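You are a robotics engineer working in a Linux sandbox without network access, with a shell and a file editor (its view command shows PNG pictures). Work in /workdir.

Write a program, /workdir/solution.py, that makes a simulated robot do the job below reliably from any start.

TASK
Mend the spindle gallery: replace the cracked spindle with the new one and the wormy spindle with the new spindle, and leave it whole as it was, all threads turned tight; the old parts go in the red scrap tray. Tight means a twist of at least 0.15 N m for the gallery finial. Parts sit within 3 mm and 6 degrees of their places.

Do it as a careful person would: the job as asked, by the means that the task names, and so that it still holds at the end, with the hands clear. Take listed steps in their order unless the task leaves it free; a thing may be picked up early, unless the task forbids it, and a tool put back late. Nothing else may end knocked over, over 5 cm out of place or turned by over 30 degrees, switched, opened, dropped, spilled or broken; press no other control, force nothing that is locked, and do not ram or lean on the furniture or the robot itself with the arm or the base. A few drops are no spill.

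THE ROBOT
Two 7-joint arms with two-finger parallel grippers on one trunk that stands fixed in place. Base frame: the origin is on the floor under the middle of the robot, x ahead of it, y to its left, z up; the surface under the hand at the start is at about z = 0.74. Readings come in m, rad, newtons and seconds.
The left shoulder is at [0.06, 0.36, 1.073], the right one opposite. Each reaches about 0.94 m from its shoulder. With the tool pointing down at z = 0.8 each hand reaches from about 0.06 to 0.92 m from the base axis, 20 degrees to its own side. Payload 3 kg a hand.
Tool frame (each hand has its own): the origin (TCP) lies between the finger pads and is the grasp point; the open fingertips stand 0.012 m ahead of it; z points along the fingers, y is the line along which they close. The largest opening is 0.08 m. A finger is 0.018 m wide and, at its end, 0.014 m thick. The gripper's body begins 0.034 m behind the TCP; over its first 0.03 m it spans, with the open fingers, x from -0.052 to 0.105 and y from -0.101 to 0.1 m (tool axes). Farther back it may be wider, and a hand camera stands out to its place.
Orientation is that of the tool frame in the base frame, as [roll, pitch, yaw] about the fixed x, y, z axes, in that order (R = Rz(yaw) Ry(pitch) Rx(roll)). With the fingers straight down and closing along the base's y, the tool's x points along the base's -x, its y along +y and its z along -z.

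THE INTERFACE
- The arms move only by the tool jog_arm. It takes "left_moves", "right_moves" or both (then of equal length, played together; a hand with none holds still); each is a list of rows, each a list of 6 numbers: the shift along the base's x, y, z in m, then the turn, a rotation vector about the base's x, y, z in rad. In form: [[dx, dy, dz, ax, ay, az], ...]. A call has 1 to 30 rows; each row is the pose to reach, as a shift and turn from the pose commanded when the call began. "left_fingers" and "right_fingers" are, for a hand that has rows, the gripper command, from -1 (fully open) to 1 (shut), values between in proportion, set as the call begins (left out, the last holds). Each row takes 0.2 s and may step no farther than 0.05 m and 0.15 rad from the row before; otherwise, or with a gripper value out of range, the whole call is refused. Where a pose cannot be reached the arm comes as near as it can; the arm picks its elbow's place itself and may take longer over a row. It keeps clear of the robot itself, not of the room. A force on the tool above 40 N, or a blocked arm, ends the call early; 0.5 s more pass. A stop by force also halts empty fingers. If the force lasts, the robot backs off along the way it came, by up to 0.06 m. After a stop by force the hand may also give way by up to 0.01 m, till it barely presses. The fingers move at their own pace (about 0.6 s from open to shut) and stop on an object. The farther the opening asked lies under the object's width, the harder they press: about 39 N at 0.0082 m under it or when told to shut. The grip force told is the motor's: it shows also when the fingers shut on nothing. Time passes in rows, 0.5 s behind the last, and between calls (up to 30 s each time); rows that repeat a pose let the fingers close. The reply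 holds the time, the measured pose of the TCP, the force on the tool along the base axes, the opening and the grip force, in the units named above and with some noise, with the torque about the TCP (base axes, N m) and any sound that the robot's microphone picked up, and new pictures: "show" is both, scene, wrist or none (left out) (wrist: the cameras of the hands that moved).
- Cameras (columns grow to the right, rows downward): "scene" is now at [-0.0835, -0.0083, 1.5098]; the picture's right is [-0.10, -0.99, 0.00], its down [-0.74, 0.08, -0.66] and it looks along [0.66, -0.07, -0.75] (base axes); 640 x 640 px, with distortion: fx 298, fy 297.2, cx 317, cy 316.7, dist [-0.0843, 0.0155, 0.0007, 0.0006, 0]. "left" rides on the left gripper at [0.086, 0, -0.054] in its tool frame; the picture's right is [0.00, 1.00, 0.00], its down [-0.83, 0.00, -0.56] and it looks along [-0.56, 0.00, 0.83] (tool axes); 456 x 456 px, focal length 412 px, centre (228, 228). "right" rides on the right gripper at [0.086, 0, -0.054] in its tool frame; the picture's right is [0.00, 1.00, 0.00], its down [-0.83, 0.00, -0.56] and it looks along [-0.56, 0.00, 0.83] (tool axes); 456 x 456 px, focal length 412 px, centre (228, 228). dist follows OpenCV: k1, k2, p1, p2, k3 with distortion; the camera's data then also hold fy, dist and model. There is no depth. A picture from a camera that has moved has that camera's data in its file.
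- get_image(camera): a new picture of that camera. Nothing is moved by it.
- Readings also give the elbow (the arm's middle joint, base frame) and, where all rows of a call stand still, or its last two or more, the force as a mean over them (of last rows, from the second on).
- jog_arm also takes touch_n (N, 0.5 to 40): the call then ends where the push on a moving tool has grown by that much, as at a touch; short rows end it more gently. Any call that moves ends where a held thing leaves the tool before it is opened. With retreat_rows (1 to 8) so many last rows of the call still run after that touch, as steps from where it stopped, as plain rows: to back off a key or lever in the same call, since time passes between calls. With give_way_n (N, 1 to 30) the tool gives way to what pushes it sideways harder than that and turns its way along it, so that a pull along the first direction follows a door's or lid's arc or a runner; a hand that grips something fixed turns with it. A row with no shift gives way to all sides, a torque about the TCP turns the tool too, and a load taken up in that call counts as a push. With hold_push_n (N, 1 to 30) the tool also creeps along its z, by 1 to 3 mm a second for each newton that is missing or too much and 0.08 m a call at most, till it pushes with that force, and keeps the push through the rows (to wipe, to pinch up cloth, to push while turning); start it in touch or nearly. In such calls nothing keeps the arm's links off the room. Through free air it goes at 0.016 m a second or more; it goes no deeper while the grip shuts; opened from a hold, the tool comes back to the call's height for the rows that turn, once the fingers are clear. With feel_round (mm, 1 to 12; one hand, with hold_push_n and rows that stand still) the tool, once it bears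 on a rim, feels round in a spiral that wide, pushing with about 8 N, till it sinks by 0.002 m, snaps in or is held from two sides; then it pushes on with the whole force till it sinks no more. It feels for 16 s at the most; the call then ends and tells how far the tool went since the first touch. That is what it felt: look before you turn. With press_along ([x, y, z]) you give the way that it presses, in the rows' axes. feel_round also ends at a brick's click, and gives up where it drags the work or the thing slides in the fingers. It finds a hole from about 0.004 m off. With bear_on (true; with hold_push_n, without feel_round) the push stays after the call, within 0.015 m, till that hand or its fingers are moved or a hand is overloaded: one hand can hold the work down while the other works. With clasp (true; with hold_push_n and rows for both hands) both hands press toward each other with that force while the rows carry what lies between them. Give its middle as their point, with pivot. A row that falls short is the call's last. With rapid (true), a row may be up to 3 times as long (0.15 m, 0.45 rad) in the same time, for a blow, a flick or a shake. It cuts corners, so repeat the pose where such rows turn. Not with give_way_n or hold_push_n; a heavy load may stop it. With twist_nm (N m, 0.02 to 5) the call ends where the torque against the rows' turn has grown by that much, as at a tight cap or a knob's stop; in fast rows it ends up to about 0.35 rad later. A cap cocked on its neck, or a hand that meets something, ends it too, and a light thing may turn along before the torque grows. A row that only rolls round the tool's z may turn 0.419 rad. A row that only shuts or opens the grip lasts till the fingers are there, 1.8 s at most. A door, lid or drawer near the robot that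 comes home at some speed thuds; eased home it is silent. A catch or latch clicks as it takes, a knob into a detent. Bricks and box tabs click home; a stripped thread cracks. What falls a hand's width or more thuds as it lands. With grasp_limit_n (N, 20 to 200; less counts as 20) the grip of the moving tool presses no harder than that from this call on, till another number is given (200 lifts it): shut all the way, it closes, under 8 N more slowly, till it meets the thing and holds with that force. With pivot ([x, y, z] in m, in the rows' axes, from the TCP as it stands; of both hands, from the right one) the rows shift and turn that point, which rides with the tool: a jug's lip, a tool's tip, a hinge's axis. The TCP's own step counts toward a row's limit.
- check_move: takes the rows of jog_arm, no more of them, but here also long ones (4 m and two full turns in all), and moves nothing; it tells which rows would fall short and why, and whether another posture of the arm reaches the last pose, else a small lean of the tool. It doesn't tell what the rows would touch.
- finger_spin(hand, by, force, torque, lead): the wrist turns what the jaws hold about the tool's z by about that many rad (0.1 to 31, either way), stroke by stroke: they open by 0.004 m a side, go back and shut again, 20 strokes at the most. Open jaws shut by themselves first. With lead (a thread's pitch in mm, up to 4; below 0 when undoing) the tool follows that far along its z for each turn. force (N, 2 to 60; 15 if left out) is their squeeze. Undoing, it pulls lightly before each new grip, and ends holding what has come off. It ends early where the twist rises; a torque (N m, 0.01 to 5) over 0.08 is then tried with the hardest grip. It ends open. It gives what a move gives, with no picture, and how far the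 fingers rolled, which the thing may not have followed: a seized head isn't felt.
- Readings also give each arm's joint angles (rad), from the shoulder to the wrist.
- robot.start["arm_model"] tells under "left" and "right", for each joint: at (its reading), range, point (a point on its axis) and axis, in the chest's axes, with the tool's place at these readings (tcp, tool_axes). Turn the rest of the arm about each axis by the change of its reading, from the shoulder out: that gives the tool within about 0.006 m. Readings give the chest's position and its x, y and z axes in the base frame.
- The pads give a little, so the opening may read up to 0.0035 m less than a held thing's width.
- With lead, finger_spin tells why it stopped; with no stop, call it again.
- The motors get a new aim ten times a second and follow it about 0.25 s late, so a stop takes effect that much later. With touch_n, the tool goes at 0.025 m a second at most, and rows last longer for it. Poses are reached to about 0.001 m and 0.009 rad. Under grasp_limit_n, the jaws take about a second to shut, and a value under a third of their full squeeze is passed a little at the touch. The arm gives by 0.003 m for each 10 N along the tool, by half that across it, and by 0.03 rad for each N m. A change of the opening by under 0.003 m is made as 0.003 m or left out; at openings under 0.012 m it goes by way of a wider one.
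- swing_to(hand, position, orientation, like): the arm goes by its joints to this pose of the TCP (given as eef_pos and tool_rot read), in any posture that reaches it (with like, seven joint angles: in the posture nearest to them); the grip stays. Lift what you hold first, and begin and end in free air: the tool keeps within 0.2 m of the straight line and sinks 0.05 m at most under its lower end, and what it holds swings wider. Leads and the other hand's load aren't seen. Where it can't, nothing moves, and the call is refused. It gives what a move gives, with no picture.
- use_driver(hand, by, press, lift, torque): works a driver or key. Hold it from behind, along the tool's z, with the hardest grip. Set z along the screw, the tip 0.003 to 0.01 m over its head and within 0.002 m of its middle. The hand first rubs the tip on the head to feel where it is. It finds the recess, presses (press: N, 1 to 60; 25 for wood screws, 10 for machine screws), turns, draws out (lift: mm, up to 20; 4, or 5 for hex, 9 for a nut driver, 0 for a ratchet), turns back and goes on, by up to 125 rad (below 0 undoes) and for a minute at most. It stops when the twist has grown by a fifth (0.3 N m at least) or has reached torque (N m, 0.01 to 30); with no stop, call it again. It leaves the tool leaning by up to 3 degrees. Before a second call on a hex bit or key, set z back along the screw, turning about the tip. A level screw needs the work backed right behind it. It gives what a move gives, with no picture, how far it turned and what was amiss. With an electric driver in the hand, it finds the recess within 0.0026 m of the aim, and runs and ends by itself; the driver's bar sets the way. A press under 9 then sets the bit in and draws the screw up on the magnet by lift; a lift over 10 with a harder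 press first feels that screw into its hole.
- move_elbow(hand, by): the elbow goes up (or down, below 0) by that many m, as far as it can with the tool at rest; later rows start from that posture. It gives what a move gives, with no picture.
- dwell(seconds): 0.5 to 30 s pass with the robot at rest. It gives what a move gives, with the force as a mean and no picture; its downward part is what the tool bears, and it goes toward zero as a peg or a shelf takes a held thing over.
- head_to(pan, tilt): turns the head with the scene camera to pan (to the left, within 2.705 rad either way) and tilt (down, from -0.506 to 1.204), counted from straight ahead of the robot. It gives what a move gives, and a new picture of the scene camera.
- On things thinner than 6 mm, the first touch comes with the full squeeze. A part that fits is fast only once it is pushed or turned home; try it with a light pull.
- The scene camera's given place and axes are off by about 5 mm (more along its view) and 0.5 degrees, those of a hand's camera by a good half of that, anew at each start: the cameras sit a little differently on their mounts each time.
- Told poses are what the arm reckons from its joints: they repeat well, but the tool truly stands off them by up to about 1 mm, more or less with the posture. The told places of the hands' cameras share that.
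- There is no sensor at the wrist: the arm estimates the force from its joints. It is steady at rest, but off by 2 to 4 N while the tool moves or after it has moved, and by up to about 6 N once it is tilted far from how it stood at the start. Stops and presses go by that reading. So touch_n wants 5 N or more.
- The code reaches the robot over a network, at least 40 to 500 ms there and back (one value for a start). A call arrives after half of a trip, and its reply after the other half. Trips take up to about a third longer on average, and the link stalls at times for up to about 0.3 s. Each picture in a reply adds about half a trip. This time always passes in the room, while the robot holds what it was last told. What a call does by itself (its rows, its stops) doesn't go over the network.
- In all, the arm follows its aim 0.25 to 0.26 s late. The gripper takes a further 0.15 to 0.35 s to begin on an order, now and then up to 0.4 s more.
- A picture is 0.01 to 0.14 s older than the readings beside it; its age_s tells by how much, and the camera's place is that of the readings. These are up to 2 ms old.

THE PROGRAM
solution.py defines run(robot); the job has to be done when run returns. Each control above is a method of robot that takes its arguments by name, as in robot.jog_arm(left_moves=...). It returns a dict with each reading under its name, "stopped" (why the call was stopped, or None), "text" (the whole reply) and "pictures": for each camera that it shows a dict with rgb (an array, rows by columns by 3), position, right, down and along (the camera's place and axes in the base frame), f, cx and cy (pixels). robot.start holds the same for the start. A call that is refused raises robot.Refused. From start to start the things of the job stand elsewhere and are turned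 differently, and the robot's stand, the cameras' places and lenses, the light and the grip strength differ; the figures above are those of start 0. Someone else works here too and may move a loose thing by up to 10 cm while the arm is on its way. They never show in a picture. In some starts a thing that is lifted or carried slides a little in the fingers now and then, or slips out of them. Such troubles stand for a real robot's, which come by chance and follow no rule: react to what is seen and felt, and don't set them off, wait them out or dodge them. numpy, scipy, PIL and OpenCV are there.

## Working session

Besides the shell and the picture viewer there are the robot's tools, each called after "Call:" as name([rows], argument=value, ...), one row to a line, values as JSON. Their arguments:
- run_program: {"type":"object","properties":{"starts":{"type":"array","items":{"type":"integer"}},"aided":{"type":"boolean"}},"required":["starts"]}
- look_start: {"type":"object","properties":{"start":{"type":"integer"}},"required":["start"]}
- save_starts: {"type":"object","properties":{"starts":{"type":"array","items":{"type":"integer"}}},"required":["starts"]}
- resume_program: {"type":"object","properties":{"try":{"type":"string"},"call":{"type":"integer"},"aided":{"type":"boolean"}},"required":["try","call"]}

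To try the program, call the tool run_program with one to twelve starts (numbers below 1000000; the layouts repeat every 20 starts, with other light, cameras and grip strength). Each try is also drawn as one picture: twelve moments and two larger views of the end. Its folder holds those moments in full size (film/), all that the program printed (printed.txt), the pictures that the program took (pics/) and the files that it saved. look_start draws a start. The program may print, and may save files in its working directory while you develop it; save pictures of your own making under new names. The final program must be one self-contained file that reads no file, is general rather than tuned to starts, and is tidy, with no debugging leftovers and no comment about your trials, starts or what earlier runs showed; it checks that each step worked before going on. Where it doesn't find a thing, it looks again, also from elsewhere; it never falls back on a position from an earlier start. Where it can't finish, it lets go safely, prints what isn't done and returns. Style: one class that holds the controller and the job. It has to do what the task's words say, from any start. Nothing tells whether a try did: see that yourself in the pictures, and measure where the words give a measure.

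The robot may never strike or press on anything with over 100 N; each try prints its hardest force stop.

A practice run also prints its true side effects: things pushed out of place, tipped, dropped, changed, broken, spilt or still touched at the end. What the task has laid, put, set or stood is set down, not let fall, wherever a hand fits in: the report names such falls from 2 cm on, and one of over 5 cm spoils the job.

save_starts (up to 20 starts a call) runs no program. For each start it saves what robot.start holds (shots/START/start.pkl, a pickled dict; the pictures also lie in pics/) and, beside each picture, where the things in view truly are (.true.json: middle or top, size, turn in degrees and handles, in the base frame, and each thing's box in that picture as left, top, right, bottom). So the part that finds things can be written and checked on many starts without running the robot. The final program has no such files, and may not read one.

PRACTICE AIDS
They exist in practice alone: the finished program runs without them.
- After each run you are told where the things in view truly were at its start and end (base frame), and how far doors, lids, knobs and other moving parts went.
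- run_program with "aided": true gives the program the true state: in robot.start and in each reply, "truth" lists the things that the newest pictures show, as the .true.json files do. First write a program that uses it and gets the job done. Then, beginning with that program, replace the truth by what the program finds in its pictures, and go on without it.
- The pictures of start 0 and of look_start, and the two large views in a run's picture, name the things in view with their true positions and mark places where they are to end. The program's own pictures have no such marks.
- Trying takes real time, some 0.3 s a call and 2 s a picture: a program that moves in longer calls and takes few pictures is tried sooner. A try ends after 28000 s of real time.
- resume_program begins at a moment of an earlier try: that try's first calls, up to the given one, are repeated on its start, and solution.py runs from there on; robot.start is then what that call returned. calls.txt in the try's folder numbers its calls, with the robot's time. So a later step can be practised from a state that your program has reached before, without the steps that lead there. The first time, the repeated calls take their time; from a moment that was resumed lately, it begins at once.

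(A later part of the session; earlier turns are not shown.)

Call:
run_program(starts=[72,74,75,79,60,61,63,66], aided=true)

```text
start 72: the program ran to its end; ended at 794 s after 276 calls; force stops 0; side effects: none; picture: runs/030_start72/film.png
truly, at the start (base frame, m): spindle middle [0.515, 0.085, 0.808], turned -90.0 degrees; spindle middle [0.67, -0.053, 0.818], turned -90.0 degrees; spindle middle [0.515, 0.025, 0.808], turned -90.0 degrees; spindle middle [0.67, -0.207, 0.818], turned -90.0 degrees; top rail middle [0.67, -0.105, 0.869], turned -90.0 degrees; gallery finial middle [0.67, -0.105, 0.891], turned -90.0 degrees; cracked spindle middle [0.67, -0.003, 0.818], turned -90.0 degrees; wormy spindle middle [0.67, -0.157, 0.818], turned -90.0 degrees; scrap tray top [0.504, -0.268, 0.744], turned -74.0 degrees; red scrap tray middle [0.504, -0.268, 0.757], turned -74.0 degrees; gallery base middle [0.67, -0.105, 0.817], turned -90.0 degrees; red tape gun middle [0.614, 0.334, 0.769], turned 10.0 degrees; spindle gallery leaflet middle [0.859, -0.079, 0.873], turned -91.0 degrees
truly, at the end (base frame, m): spindle middle [0.515, 0.085, 0.808], turned -90.0 degrees; spindle middle [0.67, -0.052, 0.818], turned -90.0 degrees; spindle middle [0.515, 0.025, 0.808], turned -90.0 degrees; spindle middle [0.67, -0.206, 0.818], turned -90.0 degrees; top rail middle [0.67, -0.104, 0.869], turned -90.0 degrees; gallery finial middle [0.67, -0.104, 0.891], turned 148.0 degrees; cracked spindle middle [0.67, -0.002, 0.818], turned -90.0 degrees; wormy spindle middle [0.67, -0.156, 0.818], turned -90.0 degrees; scrap tray top [0.504, -0.268, 0.744], turned -74.0 degrees; gallery base middle [0.67, -0.104, 0.817], turned -90.0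 degrees; spindle gallery leaflet middle [0.859, -0.079, 0.873], turned -91.0 degrees; red scrap tray middle [0.504, -0.268, 0.757], turned -74.0 degrees; brown carton right bottom flap middle [0.492, 0.555, 0.745], turned to -0.0 degrees (shut 90.0, open 0.0); brown carton back bottom flap middle [0.488, 0.585, 0.751], turned to 0.0 degrees (shut 90.0, open 0.0); red tape gun middle [0.614, 0.334, 0.769], turned 10.0 degrees; brown carton back wall middle [0.58, 0.585, 0.751], turned to 178.0 degrees (shut 90.0, open 0.0)
truly, parts that move: brown carton right bottom flap turns from 90 (shut) to 0 (open) degrees: -0 at the start, -0 to -0 on the way, -0 at the end; brown carton back bottom flap turns from 90 (shut) to 0 (open) degrees: 0 at the start, 0 to 0 on the way, 0 at the end; brown carton back wall turns from 90 (shut) to 0 (open) degrees: 178 at the start, 178 to 178 on the way, 178 at the end
plan {'remove_finial': 0.22, 'refit_finial': 0.15}
Setback: the finial slipped out of the right hand.
Setback: the finial slipped out of the right hand.
The gallery is mended.

start 74: the program ran to its end; ended at 746 s after 248 calls; force stops 0; side effects: none; picture: runs/030_start74/film.png
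truly, at the start (base frame, m): spindle middle [0.515, 0.235, 0.808], turned -90.0 degrees; spindle middle [0.67, 0.097, 0.818], turned -90.0 degrees; spindle middle [0.515, 0.175, 0.808], turned -90.0 degrees; spindle middle [0.67, -0.057, 0.818], turned -90.0 degrees; top rail middle [0.67, 0.045, 0.869], turned -90.0 degrees; gallery finial middle [0.67, 0.045, 0.891], turned -90.0 degrees; cracked spindle middle [0.67, 0.147, 0.818], turned -90.0 degrees; wormy spindle middle [0.67, -0.007, 0.818], turned -90.0 degrees; scrap tray top [0.497, -0.13, 0.744], turned -86.0 degrees; red scrap tray middle [0.497, -0.13, 0.757], turned -86.0 degrees; red tape gun middle [0.614, 0.484, 0.769], turned 10.0 degrees; gallery base middle [0.67, 0.045, 0.817], turned -90.0 degrees
truly, at the end (base frame, m): spindle middle [0.515, 0.235, 0.808], turned -90.0 degrees; spindle middle [0.67, 0.097, 0.818], turned -91.0 degrees; spindle middle [0.515, 0.175, 0.808], turned -90.0 degrees; spindle middle [0.67, -0.056, 0.818], turned -91.0 degrees; top rail middle [0.67, 0.044, 0.869], turned -90.0 degrees; gallery finial middle [0.67, 0.045, 0.891], turned -53.0 degrees; cracked spindle middle [0.671, 0.147, 0.818], turned -89.0 degrees; wormy spindle middle [0.67, -0.006, 0.818], turned -91.0 degrees; scrap tray top [0.497, -0.13, 0.744], turned -86.0 degrees; gallery base middle [0.67, 0.045, 0.817], turned -90.0 degrees; spindle gallery leaflet middle [0.902, 0.027, 0.873], turned -70.0 degrees; red scrap tray middle [0.497, -0.13, 0.757], turned -86.0 degrees; red tape gun middle [0.614, 0.484, 0.769], turned 10.0 degrees
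plan {'remove_finial': 0.22, 'refit_finial': 0.25}
Setback: the finial slipped out of the right hand.
Setback: the finial is no longer where it was seen.
The gallery is mended.

start 75: the program ran to its end; ended at 904 s after 312 calls; force stops 0; side effects: none; picture: runs/030_start75/film.png
truly, at the start (base frame, m): spindle middle [0.565, 0.135, 0.808], turned -90.0 degrees; spindle middle [0.72, -0.003, 0.818], turned -90.0 degrees; spindle middle [0.565, 0.075, 0.808], turned -90.0 degrees; spindle middle [0.72, -0.157, 0.818], turned -90.0 degrees; top rail middle [0.72, -0.055, 0.869], turned -90.0 degrees; gallery finial middle [0.72, -0.055, 0.891], turned -90.0 degrees; cracked spindle middle [0.72, 0.047, 0.818], turned -90.0 degrees; wormy spindle middle [0.72, -0.107, 0.818], turned -90.0 degrees; scrap tray top [0.558, -0.238, 0.744], turned -90.0 degrees; red scrap tray middle [0.558, -0.238, 0.757], turned -90.0 degrees; gallery base middle [0.72, -0.055, 0.817], turned -90.0 degrees; red tape gun middle [0.664, 0.384, 0.769], turned 10.0 degrees
truly, at the end (base frame, m): spindle middle [0.565, 0.135, 0.808], turned -90.0 degrees; spindle middle [0.719, -0.002, 0.818], turned -89.0 degrees; spindle middle [0.565, 0.075, 0.808], turned -90.0 degrees; spindle middle [0.719, -0.156, 0.818], turned -89.0 degrees; top rail middle [0.72, -0.054, 0.869], turned -90.0 degrees; gallery finial middle [0.719, -0.054, 0.891], turned -47.0 degrees; cracked spindle middle [0.719, 0.048, 0.818], turned -89.0 degrees; wormy spindle middle [0.719, -0.106, 0.818], turned -90.0 degrees; scrap tray top [0.558, -0.238, 0.744], turned -90.0 degrees; gallery base middle [0.719, -0.054, 0.817], turned -90.0 degrees; spindle gallery leaflet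 middle [0.975, 0.082, 0.873], turned -83.0 degrees; red scrap tray middle [0.558, -0.238, 0.757], turned -90.0 degrees; brown carton right bottom flap middle [0.543, 0.605, 0.745], turned to -0.0 degrees (shut 90.0, open 0.0); red tape gun middle [0.664, 0.384, 0.769], turned 10.0 degrees; brown carton back bottom flap middle [0.539, 0.635, 0.751], turned to 0.0 degrees (shut 90.0, open 0.0)
truly, parts that move: brown carton right bottom flap turns from 90 (shut) to 0 (open) degrees: -0 at the start, -0 to -0 on the way, -0 at the end; brown carton back bottom flap turns from 90 (shut) to 0 (open) degrees: 0 at the start, 0 to 0 on the way, 0 at the end
plan {'remove_finial': 0.14, 'refit_finial': 0.19}
Setback: the finial slipped out of the right hand.
Setback: the finial slipped out of the right hand.
Setback: the finial is no longer where it was seen.
The gallery is mended.

start 79: the program ran to its end; ended at 857 s after 288 calls; force stops 0; side effects: none; picture: runs/030_start79/film.png
truly, at the start (base frame, m): spindle middle [0.465, 0.185, 0.808], turned -90.0 degrees; spindle middle [0.62, 0.047, 0.818], turned -90.0 degrees; spindle middle [0.465, 0.125, 0.808], turned -90.0 degrees; spindle middle [0.62, -0.107, 0.818], turned -90.0 degrees; top rail middle [0.62, -0.005, 0.869], turned -90.0 degrees; gallery finial middle [0.62, -0.005, 0.891], turned -90.0 degrees; cracked spindle middle [0.62, 0.097, 0.818], turned -90.0 degrees; wormy spindle middle [0.62, -0.057, 0.818], turned -90.0 degrees; scrap tray top [0.464, -0.131, 0.744], turned -77.0 degrees; red tape gun middle [0.564, 0.434, 0.769], turned 10.0 degrees; gallery base middle [0.62, -0.005, 0.817], turned -90.0 degrees; red scrap tray middle [0.464, -0.131, 0.757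], turned -77.0 degrees; spindle gallery leaflet middle [0.819, 0.091, 0.873], turned -82.0 degrees
truly, at the end (base frame, m): spindle middle [0.465, 0.185, 0.808], turned -90.0 degrees; spindle middle [0.621, 0.047, 0.818], turned -81.0 degrees; spindle middle [0.465, 0.125, 0.808], turned -90.0 degrees; spindle middle [0.621, -0.107, 0.818], turned -88.0 degrees; top rail middle [0.62, -0.006, 0.869], turned -90.0 degrees; gallery finial middle [0.62, -0.006, 0.891], turned 173.0 degrees; cracked spindle middle [0.62, 0.097, 0.818], turned -92.0 degrees; wormy spindle middle [0.621, -0.057, 0.818], turned -86.0 degrees; scrap tray top [0.464, -0.131, 0.744], turned -77.0 degrees; gallery base middle [0.62, -0.006, 0.817], turned -90.0 degrees; spindle gallery leaflet middle [0.819, 0.091, 0.873], turned -82.0 degrees; red scrap tray middle [0.464, -0.131, 0.757], turned -77.0 degrees; red tape gun middle [0.564, 0.434, 0.769], turned 10.0 degrees; brown carton right bottom flap middle [0.442, 0.655, 0.745], turned to -0.0 degrees (shut 90.0, open 0.0); brown carton back bottom flap middle [0.438, 0.685, 0.751], turned to 0.0 degrees (shut 90.0, open 0.0); brown carton right wall middle [0.53, 0.655, 0.745], turned to 2.0 degrees (shut 90.0, open 0.0)
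truly, parts that move: brown carton right bottom flap turns from 90 (shut) to 0 (open) degrees: -0 at the start, -0 to -0 on the way, -0 at the end; brown carton back bottom flap turns from 90 (shut) to 0 (open) degrees: 0 at the start, 0 to 0 on the way, 0 at the end; brown carton right wall turns from 90 (shut) to 0 (open) degrees: 2 at the start, 2 to 2 on the way, 2 at the end
plan {'remove_finial': 0.18, 'refit_finial': 0.22}
Setback: the finial slipped out of the right hand.
Setback: the finial slipped out of the right hand.
The gallery is mended.

start 60: the program ran to its end; ended at 793 s after 288 calls; force stops 0; side effects: none; picture: runs/030_start60/film.png
truly, at the start (base frame, m): spindle middle [0.515, 0.185, 0.808], turned -90.0 degrees; spindle middle [0.67, 0.047, 0.818], turned -90.0 degrees; spindle middle [0.515, 0.125, 0.808], turned -90.0 degrees; spindle middle [0.67, -0.107, 0.818], turned -90.0 degrees; top rail middle [0.67, -0.005, 0.869], turned -90.0 degrees; gallery finial middle [0.67, -0.005, 0.891], turned -90.0 degrees; cracked spindle middle [0.67, 0.097, 0.818], turned -90.0 degrees; wormy spindle middle [0.67, -0.057, 0.818], turned -90.0 degrees; scrap tray top [0.497, -0.109, 0.744], turned -90.0 degrees; red tape gun middle [0.614, 0.434, 0.769], turned 10.0 degrees; spindle gallery leaflet middle [0.837, -0.047, 0.873], turned -93.0 degrees; red scrap tray middle [0.497, -0.109, 0.757], turned -90.0 degrees; gallery base middle [0.67, -0.005, 0.817], turned -90.0 degrees
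truly, at the end (base frame, m): spindle middle [0.515, 0.185, 0.808], turned -90.0 degrees; spindle middle [0.669, 0.048, 0.818], turned -90.0 degrees; spindle middle [0.515, 0.125, 0.808], turned -90.0 degrees; spindle middle [0.67, -0.106, 0.818], turned -90.0 degrees; top rail middle [0.67, -0.003, 0.869], turned -90.0 degrees; gallery finial middle [0.669, -0.004, 0.891], turned -35.0 degrees; cracked spindle middle [0.669, 0.098, 0.818], turned -90.0 degrees; wormy spindle middle [0.67, -0.056, 0.818], turned -90.0 degrees; scrap tray top [0.497, -0.109, 0.744], turned -90.0 degrees; gallery base middle [0.669, -0.004, 0.817], turned -90.0 degrees; spindle gallery leaflet middle [0.837, -0.047, 0.873], turned -93.0 degrees; red scrap tray middle [0.497, -0.109, 0.757], turned -90.0 degrees; red tape gun middle [0.614, 0.434, 0.769], turned 10.0 degrees; brown carton right bottom flap middle [0.492, 0.655, 0.745], turned to -0.0 degrees (shut 90.0, open 0.0); brown carton back bottom flap middle [0.488, 0.685, 0.751], turned to 0.0 degrees (shut 90.0, open 0.0)
truly, parts that move: brown carton right bottom flap turns from 90 (shut) to 0 (open) degrees: -0 at the start, -0 to -0 on the way, -0 at the end; brown carton back bottom flap turns from 90 (shut) to 0 (open) degrees: 0 at the start, 0 to 0 on the way, 0 at the end
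plan {'remove_finial': 0.21, 'refit_finial': 0.09}
Setback: the finial slipped out of the right hand.
Setback: the finial slipped out of the right hand.
The gallery is mended.

start 61: the program ran to its end; ended at 1120 s after 464 calls; force stops 0; side effects: none; picture: runs/030_start61/film.png
truly, at the start (base frame, m): spindle middle [0.515, 0.135, 0.808], turned -90.0 degrees; spindle middle [0.67, -0.003, 0.818], turned -90.0 degrees; spindle middle [0.515, 0.075, 0.808], turned -90.0 degrees; spindle middle [0.67, -0.157, 0.818], turned -90.0 degrees; top rail middle [0.67, -0.055, 0.869], turned -90.0 degrees; gallery finial middle [0.67, -0.055, 0.891], turned -90.0 degrees; cracked spindle middle [0.67, 0.047, 0.818], turned -90.0 degrees; wormy spindle middle [0.67, -0.107, 0.818], turned -90.0 degrees; scrap tray top [0.512, -0.159, 0.744], turned -85.0 degrees; red tape gun middle [0.614, 0.384, 0.769], turned 10.0 degrees; red scrap tray middle [0.512, -0.159, 0.757], turned -85.0 degrees; gallery base middle [0.67, -0.055, 0.817], turned -90.0 degrees
truly, at the end (base frame, m): spindle middle [0.515, 0.135, 0.808], turned -90.0 degrees; spindle middle [0.669, -0.004, 0.818], turned -90.0 degrees; spindle middle [0.515, 0.075, 0.808], turned -90.0 degrees; spindle middle [0.669, -0.158, 0.818], turned -90.0 degrees; top rail middle [0.669, -0.056, 0.869], turned -90.0 degrees; gallery finial middle [0.539, -0.028, 0.753], turned -30.0 degrees; cracked spindle middle [0.669, 0.046, 0.818], turned -90.0 degrees; wormy spindle middle [0.669, -0.108, 0.818], turned -90.0 degrees; scrap tray top [0.512, -0.159, 0.744], turned -85.0 degrees; red tape gun middle [0.614, 0.384, 0.769], turned 10.0 degrees; brown carton right bottom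 flap middle [0.493, 0.605, 0.745], turned to -0.0 degrees (shut 90.0, open 0.0); brown carton back bottom flap middle [0.489, 0.635, 0.751], turned to 0.0 degrees (shut 90.0, open 0.0); red scrap tray middle [0.512, -0.159, 0.757], turned -85.0 degrees; brown carton back wall middle [0.58, 0.635, 0.751], turned to 178.0 degrees (shut 90.0, open 0.0)
truly, parts that move: brown carton right bottom flap turns from 90 (shut) to 0 (open) degrees: -0 at the start, -0 to -0 on the way, -0 at the end; brown carton back bottom flap turns from 90 (shut) to 0 (open) degrees: 0 at the start, 0 to 0 on the way, 0 at the end; brown carton right wall turns from 90 (shut) to 0 (open) degrees: 2 at the start, 2 to 2 on the way, 2 at the end; brown carton back wall turns from 90 (shut) to 0 (open) degrees: 178 at the start, 178 to 178 on the way, 178 at the end
plan {'remove_finial': 0.1, 'refit_finial': 0.15}
Setback: the finial slipped out of the right hand.
Setback: the finial does not come into the open.
Setback: the finial did not meet its support.
Setback: the finial did not meet its support.
Setback: there is no getting at the finial where it lies.
Setback: there is no getting at the finial where it lies.
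Giving up: too many setbacks in one step.
Not done: the cracked spindle is not in the tray; the cracked spindle is not replaced; the wormy spindle is not in the tray; the wormy spindle is not replaced.

start 63: the program ran to its end; ended at 839 s after 323 calls; force stops 0; side effects: none; picture: runs/030_start63/film.png
truly, at the start (base frame, m): spindle middle [0.515, 0.135, 0.808], turned -90.0 degrees; spindle middle [0.67, -0.003, 0.818], turned -90.0 degrees; spindle middle [0.515, 0.075, 0.808], turned -90.0 degrees; spindle middle [0.67, -0.157, 0.818], turned -90.0 degrees; top rail middle [0.67, -0.055, 0.869], turned -90.0 degrees; gallery finial middle [0.67, -0.055, 0.891], turned -90.0 degrees; cracked spindle middle [0.67, 0.047, 0.818], turned -90.0 degrees; wormy spindle middle [0.67, -0.107, 0.818], turned -90.0 degrees; scrap tray top [0.495, -0.081, 0.744], turned -78.0 degrees; red tape gun middle [0.614, 0.384, 0.769], turned 10.0 degrees; spindle gallery leaflet middle [0.863, -0.001, 0.873], turned -97.0 degrees; gallery base middle [0.67, -0.055, 0.817], turned -90.0 degrees; red scrap tray middle [0.495, -0.081, 0.757], turned -78.0 degrees
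truly, at the end (base frame, m): spindle middle [0.515, 0.135, 0.808], turned -90.0 degrees; spindle middle [0.67, -0.003, 0.818], turned -90.0 degrees; spindle middle [0.515, 0.075, 0.808], turned -90.0 degrees; spindle middle [0.67, -0.157, 0.818], turned -90.0 degrees; top rail middle [0.669, -0.055, 0.869], turned -90.0 degrees; gallery finial middle [0.67, -0.055, 0.891], turned 9.0 degrees; cracked spindle middle [0.671, 0.046, 0.818], turned -90.0 degrees; wormy spindle middle [0.67, -0.107, 0.818], turned -90.0 degrees; scrap tray top [0.495, -0.081, 0.744], turned -78.0 degrees; gallery base middle [0.67, -0.055, 0.817], turned -90.0 degrees; spindle gallery leaflet middle [0.863, -0.001, 0.873], turned -97.0 degrees; red scrap tray middle [0.495, -0.081, 0.757], turned -78.0 degrees; red tape gun middle [0.614, 0.384, 0.769], turned 10.0 degrees; brown carton right bottom flap middle [0.492, 0.605, 0.745], turned to -0.0 degrees (shut 90.0, open 0.0); brown carton back bottom flap middle [0.488, 0.635, 0.751], turned to 0.0 degrees (shut 90.0, open 0.0); brown carton right wall middle [0.58, 0.605, 0.745], turned to 2.0 degrees (shut 90.0, open 0.0)
truly, parts that move: brown carton right bottom flap turns from 90 (shut) to 0 (open) degrees: -0 at the start, -0 to -0 on the way, -0 at the end; brown carton back bottom flap turns from 90 (shut) to 0 (open) degrees: 0 at the start, 0 to 0 on the way, 0 at the end; brown carton right wall turns from 90 (shut) to 0 (open) degrees: 2 at the start, 2 to 2 on the way, 2 at the end; brown carton back wall turns from 90 (shut) to 0 (open) degrees: 178 at the start, 178 to 178 on the way, 178 at the end
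plan {'remove_finial': 0.18, 'refit_finial': 0.11}
Setback: the finial slipped out of the right hand.
Setback: the finial slipped out of the right hand.
The gallery is mended.

start 66: the program ran to its end; ended at 1028 s after 355 calls; force stops 0; side effects: none; picture: runs/030_start66/film.png
truly, at the start (base frame, m): spindle middle [0.515, 0.185, 0.808], turned -90.0 degrees; spindle middle [0.67, 0.047, 0.818], turned -90.0 degrees; spindle middle [0.515, 0.125, 0.808], turned -90.0 degrees; spindle middle [0.67, -0.107, 0.818], turned -90.0 degrees; top rail middle [0.67, -0.005, 0.869], turned -90.0 degrees; gallery finial middle [0.67, -0.005, 0.891], turned -90.0 degrees; cracked spindle middle [0.67, 0.097, 0.818], turned -90.0 degrees; wormy spindle middle [0.67, -0.057, 0.818], turned -90.0 degrees; scrap tray top [0.512, -0.167, 0.744], turned -85.0 degrees; red tape gun middle [0.614, 0.434, 0.769], turned 10.0 degrees; red scrap tray middle [0.512, -0.167, 0.757], turned -85.0 degrees; gallery base middle [0.67, -0.005, 0.817], turned -90.0 degrees; spindle gallery leaflet middle [0.85, 0.028, 0.873], turned -89.0 degrees
truly, at the end (base frame, m): spindle middle [0.515, 0.185, 0.808], turned -90.0 degrees; spindle middle [0.67, 0.047, 0.818], turned -90.0 degrees; spindle middle [0.515, 0.125, 0.808], turned -90.0 degrees; spindle middle [0.67, -0.107, 0.818], turned -90.0 degrees; top rail middle [0.671, -0.005, 0.869], turned -90.0 degrees; gallery finial middle [0.67, -0.005, 0.891], turned 50.0 degrees; cracked spindle middle [0.67, 0.097, 0.818], turned -90.0 degrees; wormy spindle middle [0.67, -0.057, 0.818], turned -90.0 degrees; scrap tray top [0.512, -0.167, 0.744], turned -85.0 degrees; gallery base middle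 [0.67, -0.005, 0.817], turned -90.0 degrees; spindle gallery leaflet middle [0.85, 0.028, 0.873], turned -89.0 degrees; red scrap tray middle [0.512, -0.167, 0.757], turned -85.0 degrees; red tape gun middle [0.614, 0.434, 0.769], turned 10.0 degrees; brown carton right bottom flap middle [0.492, 0.655, 0.745], turned to -0.0 degrees (shut 90.0, open 0.0); brown carton back bottom flap middle [0.488, 0.685, 0.751], turned to 0.0 degrees (shut 90.0, open 0.0)
truly, parts that move: brown carton right bottom flap turns from 90 (shut) to 0 (open) degrees: -0 at the start, -0 to -0 on the way, -0 at the end; brown carton back bottom flap turns from 90 (shut) to 0 (open) degrees: 0 at the start, 0 to 0 on the way, 0 at the end
plan {'remove_finial': 0.2, 'refit_finial': 0.17}
Setback: the finial slipped out of the right hand.
Setback: the finial slipped out of the right hand.
The gallery is mended.
```

```bash
cd /workdir && ls && cat dev/build.sh && wc -l src/*.py && ls runs | tail -20
```

```text
dev
pics
runs
shots
solution.py
src
start0
#!/bin/bash
cd /workdir
cat src/a_vision.py src/b_job.py > solution.py
[ "$1" = final ] || cat dev/hooks.py >> solution.py
for f in "${@:2}"; do cat $f >> solution.py; done
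python3 -m py_compile solution.py && wc -l solution.py; rm -rf __pycache__; date
  525 src/a_vision.py
 1165 src/b_job.py
 1690 total
023_start62
023_start66
024_start72
024_start73
024_start74
024_start75
024_start76
024_start77
024_start78
024_start79
024_start80
024_start81
030_start60
030_start61
030_start63
030_start66
030_start72
030_start74
030_start75
030_start79
```

```bash
cd /workdir && cat src/b_job.py | sed -n 1,420p
```

```text
# ---------------------------------------------------------------- the robot

SIDE = {'left': 1, 'right': -1}
TABLE_HEIGHT = 0.74
FINGERTIP = 12
STUD_LENGTH = 6
FINIAL_LYING = 2.0  # how far the axis of a finial that lies on its side is from upright
HALF_TURN = np.arange(-6, 6) * np.pi / 12
FULL_TURN = np.arange(-12, 12) * np.pi / 12

# The hand behind its fingers, in the tool's axes: body, connector, camera, its bracket, grip handle, wrist.
HAND = [box((42, 204), (-112, -34)), box((26, 34), (-83, -44), (-40, 0)), box((39, 30), (-85, -47), (93.5, 0)),
        box((55, 16), (-100, -70), (52.5, 0)), box((110, 180), (-152, -112)), box((90, 90), (-270, -152))]
CAMERA = pose([0.086, 0, -0.054], np.array([Y, [-0.8276, 0, -0.5613], [-0.5613, 0, 0.8276]]).T)


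def fingers(opening):
    half = opening / MM / 2
    return [part for k in (-1, 1) for part in (box((19, 15), (-12, 12.5), (0, k * (half + 7))),
                                               box((23, 25), (-34, -10), (0, k * (half + 13))))]


def skin(boxes, gap=8 * MM):
    """Points all over the faces of the boxes."""
    points = []
    for s in boxes:
        lines = [np.linspace(a, b, int((b - a) / gap) + 2) for a, b in zip(s.low, s.high)]
        grid = np.array(list(itertools.product(*lines)))
        points.append(grid[((grid == s.low) | (grid == s.high)).any(1)])
    return np.vstack(points)


HAND_SKIN = skin(HAND)


def tool_pose(p=(0, 0, 0), yaw=0.0, lean=0.0):
    """Fingers down. At yaw 0 the camera is on the robot's side; lean tips the fingers away from the camera."""
    return pose(p, turn(UP * yaw) @ turn(-Y * lean) @ np.diag([-1.0, 1.0, -1.0]))


def tool_yaw(T):
    return float(np.arctan2(-T[0, 1], T[1, 1]))


def viewpoint(target, distance, yaw=0.0, lean=0.0):
    """The tool pose at which the hand's camera looks at the target from that distance."""
    T = tool_pose(yaw=yaw, lean=lean)
    return pose(target - place(T @ CAMERA, UP * distance)) @ T


def untwisted(grip):
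    """A tool pose that is given in a part's axes, turned round the part's z until it has no yaw."""
    return pose(R=turn(-UP * tool_yaw(grip))) @ grip


def grip_lean(grip):
    """The lean of a tool pose that is given in a part's axes."""
    return float(np.arctan2(-grip[2, 0], -grip[2, 2]))


def wrap(angle):
    return (angle + np.pi) % (2 * np.pi) - np.pi


def upright(T):
    return pose(T[:3, 3], turn(UP * heading(T)))


def at(x=0.0, y=0.0, z=0.0):
    """A shift given in mm, as a pose."""
    return pose(np.array([x, y, z]) * MM)


def make_part(name, what, widths, holds, leans, slack=6):
    """A thing to be moved, with the ways to hold it.

    The jaws close across its shaft's z, to one of the widths, at one of the holds along it. To be put in its
    place it has to be held by the first width, within slack of the first hold, and with a lean between the
    leans. home tells that it is still, or again, in its seat; T is its pose while it is known to lie loose.
    """
    return NS(name=name, what=what, widths=np.array(widths) * MM, holds=np.array(holds) * MM, leans=leans,
              slack=slack * MM, shaft=np.eye(4), home=True, T=None, last_seen=None)


def make_spindle(name, scrap=False):
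    return make_part(name, SPINDLE, (19, 21), (83, 37, 4), None if scrap else (0.15, 1.05))


class GalleryMender:
    """The controller of both arms, and the job."""

    RESTING_POSTURE = [0.6, -0.75, -0.6, 2.55, -0.45, 1.27, 0.3]
    FINIAL_GRIP = tool_pose([0, 0, 14 * MM])
    TIGHT_TWIST = 0.25
    NUDGES = ((0, 0), (0, 0), (1.3, 0), (-1.3, 0), (0, 1.3), (0, -1.3), (2.5, 0), (-2.5, 0))

    def __init__(self, robot):
        self.robot = robot
        self.now = robot.start
        self.shoulder = {hand: np.add(self.now['chest position'], self.now['arm_model'][hand]['point'][0])
                         for hand in SIDE}
        self.mount, self.cast = {camera: np.zeros(6) for camera in (*SIDE, 'scene')}, {}
        self.load = dict.fromkeys(SIDE)
        self.holder = self.fitter = None
        self.setbacks, self.blocked = 0, []
        self.base = self.stand = self.tray = self.stud = None
        self.table, self.table_views = TABLE_HEIGHT, []
        self.filled, self.stocked = list(SLOTS), list(STAND_HOLES)
        self.scrap, self.scrapped = [], 0
        self.finial = make_part('finial', FINIAL, (26,), (5,), (-0.02, 0.02))
        self.rail = make_part('top rail', RAIL, (34, 14), sorted(range(-150, 151, 25), key=abs), (1.2, 1.95), 90)
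        self.old = [make_spindle(name, scrap=True) for name in ('cracked spindle', 'wormy spindle')]
        self.undone = [f'the {part.name} is not {goal}' for part in self.old for goal in ('in the tray', 'replaced')]

    # ------------------------------------------------------------ controller

    def call(self, control, **arguments):
        """Runs one control and returns why it stopped, if it did."""
        self.now = getattr(self.robot, control)(**arguments)
        return self.now['stopped']

    def fell_short(self):
        return 'out of reach' in self.now['text']

    def tool(self, hand):
        return pose(self.now[hand + '_eef_pos'], Rotation.from_euler('xyz', self.now[hand + '_tool_rot']).as_matrix())

    def opening(self, hand):
        return self.now[hand + '_opening']

    def held(self, hand):
        """The pose of the part in the hand."""
        return self.tool(hand) @ inverse(self.load[hand].grip)

    def bearing(self, hand, T):
        way = T[:3, 3] - self.shoulder[hand]
        return np.arctan2(way[1], way[0])

    def roll(self, hand, T):
        """About how far the last joint is from the middle of its range at tool pose T, as a turn to the left."""
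        return wrap(tool_yaw(T) - self.bearing(hand, T) + SIDE[hand] * np.pi / 4)

    def in_reach(self, hand, T):
        way = place(T, -0.21 * UP) - self.shoulder[hand]
        along = way @ T[:3, 2]
        stretch = np.hypot(along, np.linalg.norm(way - along * T[:3, 2]) - 0.088)
        return 0.2 < stretch < 0.705 and abs(self.roll(hand, T)) < 2.75

    def path(self, hand, start, goal, step, turn_step):
        """Poses straight to the goal; the tool rolls the way round that the wrist allows."""
        axis = np.cross(start[:3, 2], goal[:3, 2])
        swing = unit(axis) * np.arctan2(np.linalg.norm(axis), start[:3, 2] @ goal[:3, 2])
        twist = heading(inverse(pose(R=turn(swing)) @ start) @ goal)
        allowed = self.roll(hand, start) + self.bearing(hand, start) - self.roll(hand, goal) - self.bearing(hand, goal)
        twist = allowed + wrap(twist - allowed)
        count = int(max(apart(start, goal) / step, np.hypot(twist, np.linalg.norm(swing)) / turn_step)) + 1
        return [pose((1 - k) * start[:3, 3] + k * goal[:3, 3], turn(swing * k) @ start[:3, :3] @ turn(UP * twist * k))
                for k in np.arange(1, count + 1) / count]

    def rows(self, hand, poses):
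        tool = self.tool(hand)
        return {hand + '_moves': [[*map(float, T[:3, 3] - tool[:3, 3]),
                                   *map(float, Rotation.from_matrix(T[:3, :3] @ tool[:3, :3].T).as_rotvec())]
                                  for T in poses]}

    def route(self, hand, start, goal):
        """The corners of a way to the goal: over the gallery, or with a load no higher than need be."""
        part = self.load[hand]
        top = self.table + (0.172 if self.finial.home else 0.152) + (part.hang if part else 0.03)
        for height in [*np.arange(min(start[2, 3], goal[2, 3]) if part else top, top, 0.02), top]:
            ends = [raised(end, height - end[2, 3]) if end[2, 3] < height - 0.005 else end for end in (start, goal)]
            if height == top or all(self.clearance(T, part.width, part) > 0.008
                                    for T in self.path(hand, *ends, 0.015, 0.1)):
                return [end for end in ends if end is not start and end is not goal] + [goal]

    def can_visit(self, hand, *goals):
        """Whether the arm gets to the goals, one after the other, from its present posture."""
        poses = [self.tool(hand)]
        for goal in goals:
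            for corner in self.route(hand, poses[-1], goal):
                poses += self.path(hand, poses[-1], corner, 1.0, 0.7)
        return 'every row is in reach' in self.robot.check_move(**self.rows(hand, poses[1:31]))['text']

    def jog(self, hand, goal, step=0.04, turn_step=0.125, **options):
        """Moves the tool straight to the goal, and returns why it stopped, if it did."""
        while True:
            poses = self.path(hand, self.tool(hand), goal, step, turn_step)
            stopped = self.call('jog_arm', **self.rows(hand, poses[:22]), **options)
            if self.check_loads(hand):
                continue
            if stopped or len(poses) <= 22 or apart(self.tool(hand), poses[21]) > 0.005 or self.fell_short():
                return stopped

    def move(self, hand, goal, step=0.04, **options):
        """A move that has to arrive."""
        stopped = self.jog(hand, goal, step, **options)
        if stopped or apart(self.tool(hand), goal) > 0.008:
            raise RuntimeError(f'the {hand} hand did not get through ({stopped or "out of reach"})')

    def settle(self, hand, goal, point=(0, 0, 0)):
        """Moves until the point, given in the tool's axes, is as near to its goal as the arm can bring it."""
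        self.move(hand, goal, 0.02)
        for _ in range(4):
            tool = self.tool(hand)
            miss = place(goal, point) - place(tool, point)
            askew = Rotation.from_matrix(goal[:3, :3] @ tool[:3, :3].T).magnitude()
            if np.linalg.norm(miss[:2]) < 0.3 * MM and abs(miss[2]) < 0.7 * MM and askew < 0.006:
                break
            if np.linalg.norm(self.now[hand + '_ft_force']) > 14:
                raise RuntimeError(f'the {hand} hand bears on something')
            self.move(hand, goal if askew >= 0.006 else pose(miss) @ tool)

    def come_down(self, hand, goal, beyond=0.0):
        """Lowers the tool to the goal, or that much beyond it, slowly at the last. Tells whether it met something."""
        return bool(self.jog(hand, raised(goal, 0.008), 0.01, touch_n=7)
                    or self.jog(hand, raised(goal, -beyond), 0.002, touch_n=6))

    def travel(self, hand, goal, strict=True):
        """Goes to the goal round the known things; unless strict, as near to it as the arm reaches."""
        step = 0.025 if self.load[hand] else 0.04
        for corner in self.route(hand, self.tool(hand), goal):
            if strict:
                self.move(hand, corner, step)
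            elif self.jog(hand, corner, step):
                raise RuntimeError(f'the {hand} hand met something ({self.now["stopped"]})')

    def park(self, hand):
        """Brings the hand back beside the work, and its arm into a posture far from the ends of its joints."""
        spot = [0.42, 0.41 * SIDE[hand], 1.1]
        self.travel(hand, tool_pose(spot), strict=False)
        if self.tool(hand)[2, 3] < 1.0:
            self.jog(hand, raised(self.tool(hand), spot[2] - self.tool(hand)[2, 3]))
        if np.abs(np.subtract(self.now[hand + '_joint angles'], self.RESTING_POSTURE)).max() > 0.3:
            self.call('swing_to', hand=hand, position=spot, orientation=[np.pi, 0.0, np.pi], like=self.RESTING_POSTURE)

    def set_jaws(self, hand, opening, **options):
        self.call('jog_arm', **{hand + '_moves': [[0.0] * 6], hand + '_fingers': float(1 - opening / 0.04)}, **options)

    def grasp(self, hand, part, grip):
        """Shuts the jaws on the part; grip is the tool's pose in the part's axes."""
        self.set_jaws(hand, 0.0, grasp_limit_n=200)
        width = min(part.widths, key=lambda width: abs(width - MM - self.opening(hand)))
        if abs(width - MM - self.opening(hand)) > 4 * MM:
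            self.set_jaws(hand, min(0.08, max(part.widths[0], self.opening(hand)) + 0.014))
            raise RuntimeError(f'the jaws did not get a proper hold of the {part.name}')
        part.grip = nudge(grip, [0, inverse(grip)[1, 3], 0, 0, 0, 0])
        part.width, part.home, part.T, self.load[hand] = width, False, None, part
        part.hang = max(0.03, self.tool(hand)[2, 3] - place(self.held(hand), skin(part.what.solids))[:, 2].min())

    def release(self, hand):
        part = self.load[hand]
        part.last_seen, self.load[hand] = self.held(hand), None
        self.set_jaws(hand, part.width + 0.013)

    def check_loads(self, busy):
        """Notes parts that have slipped out of the jaws. Tells whether the last call was cut short by that."""
        cut_short = 'left the tool' in (self.now['stopped'] or '')
        if cut_short:
            self.call('dwell', seconds=1.0)
        for hand, part in self.load.items():
            if part and (self.opening(hand) < 4 * MM or self.now[hand + '_gripper_force'] < 3):
                part.last_seen, self.load[hand] = self.held(hand), None
                if hand == busy:
                    raise RuntimeError(f'the {part.name} slipped out of the {hand} hand')
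                print(f'The {part.name} slipped out of the {hand} hand; it will be picked up again.')
        return cut_short

    # ------------------------------------------------------------ seeing

    def look(self, camera):
        picture = self.robot.get_image(camera=camera)['pictures'][camera]
        covers = [(fingers(self.opening(hand)) + ([] if hand == camera else HAND), self.tool(hand)) for hand in SIDE]
        view = make_view(picture, self.mount[camera], covers, self.cast.get(camera))
        self.cast[camera] = view.cast
        return view

    def look_from(self, hand, T):
        """A view from tool pose T or near it. An arm that winds itself up on the way starts afresh."""
        self.travel(hand, T, strict=False)
        if self.fell_short() and 'at its end' in self.now['text'] and not self.load[hand]:
            self.park(hand)
            self.travel(hand, T, strict=False)
        return self.look(hand)

    def look_at_gallery(self, hand, point, distance, yaw=0.0, lean=0.0):
        return self.look_from(hand, self.base @ viewpoint(np.array(point) * MM, distance, yaw, lean))

    def gallery(self):
        return gallery(self.filled, self.rail.home, self.finial.home)

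    def obstacles(self, tint=None):
        """The known things as (solids, pose); with a tint, only the fixed ones of that colour."""
        whole = self.gallery()
        teal = whole.solids[:whole.tinted]
        known = [('teal', teal, self.base), ('wood', whole.solids[len(teal):], self.base),
                 ('wood', stand(self.stocked).solids, self.stand), ('red', TRAY_WALLS, self.tray)]
        known += [(None, part.what.solids, part.T) for part in (self.finial, self.rail)]
        known += [(None, SPINDLE.solids, T) for T in self.scrap]
        return [(solids, T) for colour, solids, T in known if T is not None and tint in (None, colour)]

    def clearance(self, T, opening, load=None):
        """How near the hand, and its load if given, come to the known things; the fingers may come a bit nearer."""
        body, tips, things = place(T, HAND_SKIN), place(T, skin(fingers(opening), 5 * MM)), self.obstacles()
        if load:
            body = np.vstack([body, place(T @ inverse(load.grip), skin(load.what.solids))])
        return min(gaps(body, things).min(), gaps(tips, things).min() + 2.5 * MM, body[:, 2].min() - self.table)

    def has_room(self, hand, T, opening, margin=3 * MM):
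        """Whether the hand can come down to tool pose T."""
        return (self.in_reach(hand, T) and place(T, skin(fingers(opening), 1.0))[:, 2].min() > self.table + 0.5 * MM
                and all(self.clearance(raised(T, height), opening) > margin for height in (0, 0.02, 0.05, 0.09)))

    def past_load(self, hand, view):
        """The view, with what the hand holds blocking the sight."""
        return covered(view, [(self.load[hand].what.solids, self.held(hand))] if self.load[hand] else [])

    def measure_base(self, views):
        """Measures the gallery anew, since it has some play in its cleats."""
        found = max((fit(views, self.gallery(), self.base @ at(x, y), [2 * MM, 2 * MM, MM, 0.002, 0.002, 0.006])
                     for x, y in ((0, 0), (2, 0), (-2, 0), (0, 2), (0, -2))), key=lambda f: f.support)
        if found.support < 0.45:
            raise RuntimeError('the gallery is not to be seen where it stood')
        self.base = upright(found.T)
        return found.T

    def measure_load(self, hand, view):
        """Measures how the part sits in the jaws, since it may have slid or turned. Tells whether it was seen."""
        part, tool = self.load[hand], self.tool(hand)

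        def best_fit(guesses):
            return max((fit([view], part.what, T, [3 * MM, 0.7 * MM, 3 * MM, 0.005, 0.04, 0.005], axes=tool)
                        for T in guesses), key=merit)

        poses = [nudge(tool, [0, 0, 0, 0, angle, 0]) @ inverse(part.grip) for angle in np.linspace(-0.4, 0.4, 21)]
        shifts = lattice(0.018, 1.5 * MM, tool[:3, [0, 2]].T)
        found = best_fit([self.held(hand), *search([view], part.what, poses, shifts, 1.5 * MM, count=3)])
        found = best_fit(pose(tool[:3, 0] * x * MM) @ found.T for x in range(-8, 9, 2))
        if merit(found) < 0.2:
            self.check_loads(hand)
            return False
        part.grip = inverse(found.T) @ tool
        return True

    def look_past_load(self, hand):
        """Measures the load, and returns the view past it. A load that cannot be made out is set down."""
        part, view = self.load[hand], self.look(hand)
        if not self.measure_load(hand, view):
            self.lay_aside(hand)
            raise RuntimeError(f'the {part.name} was not to be seen in the {hand} hand')
        return self.past_load(hand, view)

    def under(self, points, height=0.0):
        """The spots on the table under the points, or that high over it."""
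        return points * [1, 1, 0] + (self.table + height) * UP

    def spots_round(self, T, step):
        """Spots on the table under T and round it, the nearest first, but none far behind the gallery."""
        spots = self.under(T[:3, 3]) + sorted(lattice(step, step), key=np.linalg.norm)
        return [spots[0], *spots[1:][place(inverse(self.base), spots[1:])[:, 0] < 0.08]]

    def seek(self, hand, name, what, guess, angles):
        """Finds a thing that stands on the table near the guess, looking round more widely if need be.

        A find counts only in a view from right above it, which shows the whole thing.
        """
        for spot in self.spots_round(guess, 0.16):
            for _ in range(3):
                view = self.past_load(hand, self.look_from(hand, viewpoint(spot + 0.03 * UP, 0.36, lean=-0.15)))
                found = locate(view, what, pose(spot), 0.14, angles, avoid=[(BOARD, self.base)])
                if apart(found.T, pose(spot)) < 0.04 and found.contrast > 0.25 and found.support + found.contrast > 1.0:
                    return found.T, view
                if apart(found.T, pose(spot)) < 0.04 or merit(found) < 0.12:
                    break
                spot = found.T[:3, 3]
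        raise RuntimeError(f'the {name} is not to be found')

    def seek_tray(self, hand):
        """Finds the tray, and the spindles in it by how much of its floor they hide."""
        self.tray, view = self.seek(hand, 'scrap tray', TRAY, self.tray, HALF_TURN)
        floor = lattice(0.09, 2 * MM)
        floor = place(self.tray @ at(z=TRAY_FLOOR + 10), floor[np.abs(floor[:, 0]) < 0.063])
        bare = sample(view.tints['red'] + view.tints['gold'], project(view, floor)) > 0.5
        taken = floor[in_sight(view, floor) & ~bare]
        runs = itertools.islice(rods(taken, 0.11, 0.012), int(len(taken) * 2 ** 2 / SPINDLE_AREA + 0.3))
        self.scrap = [pose(middle, lying(way)) @ at(z=-44) for middle, way in runs]

    def seek_stand(self, hand):
        self.stand, _ = self.seek(hand, 'stand of the new spindles', stand(self.stocked), self.stand, FULL_TURN)

    def look_round(self, hand, spot):
        """Views of a spot on the table from several sides."""
        self.park(hand)
        self.set_jaws(hand, 0.08)
        self.table_views = [
            covered(self.look_from(hand, viewpoint(spot + 0.03 * UP, 0.4, yaw * SIDE[hand], lean)), self.obstacles())
            for yaw, lean in ((-1.5, 0.0), (0.0, -0.45), (0.0, 0.1), (1.3, 0.0))]
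        return self.table_views

    def find(self, hand, part):
        """Finds a part that lies loose, whichever way, near where it was last seen.

        A spindle in the tray is scrap and does not count. One on the wooden board is told by its paler hue.
        """
        part.T, looks, taken = None, [(part.what, self.obstacles(part.what.tint), 0.6)], []
        if part.what is SPINDLE:
            standing = [(SPINDLE.solids, self.base @ at(0, y, SLOT_Z)) for y in self.filled]
            standing += [(SPINDLE.solids, self.stand @ at(0, y, STAND_Z)) for y in self.stocked]
            looks, taken = [*looks, (PALE_SPINDLE, standing, 0.74)], [(TRAY.solids, self.tray), *standing]

        def possible(points):
            return (points[:, 2] > self.table + 4 * MM) & (gaps(points, taken) > 0)

        room = (lattice(0.26, 5 * MM)[:, None] + np.arange(5, 165, 5)[:, None] * MM * UP).reshape(-1, 3)
        for spot in self.spots_round(part.last_seen, 0.2):
            views = self.look_round(hand, spot)
            for what, alike, support in looks:
                T = find_fallen(views, what, strays(views, what.tint, spot + room, alike), possible, support)
                if T is not None:
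```

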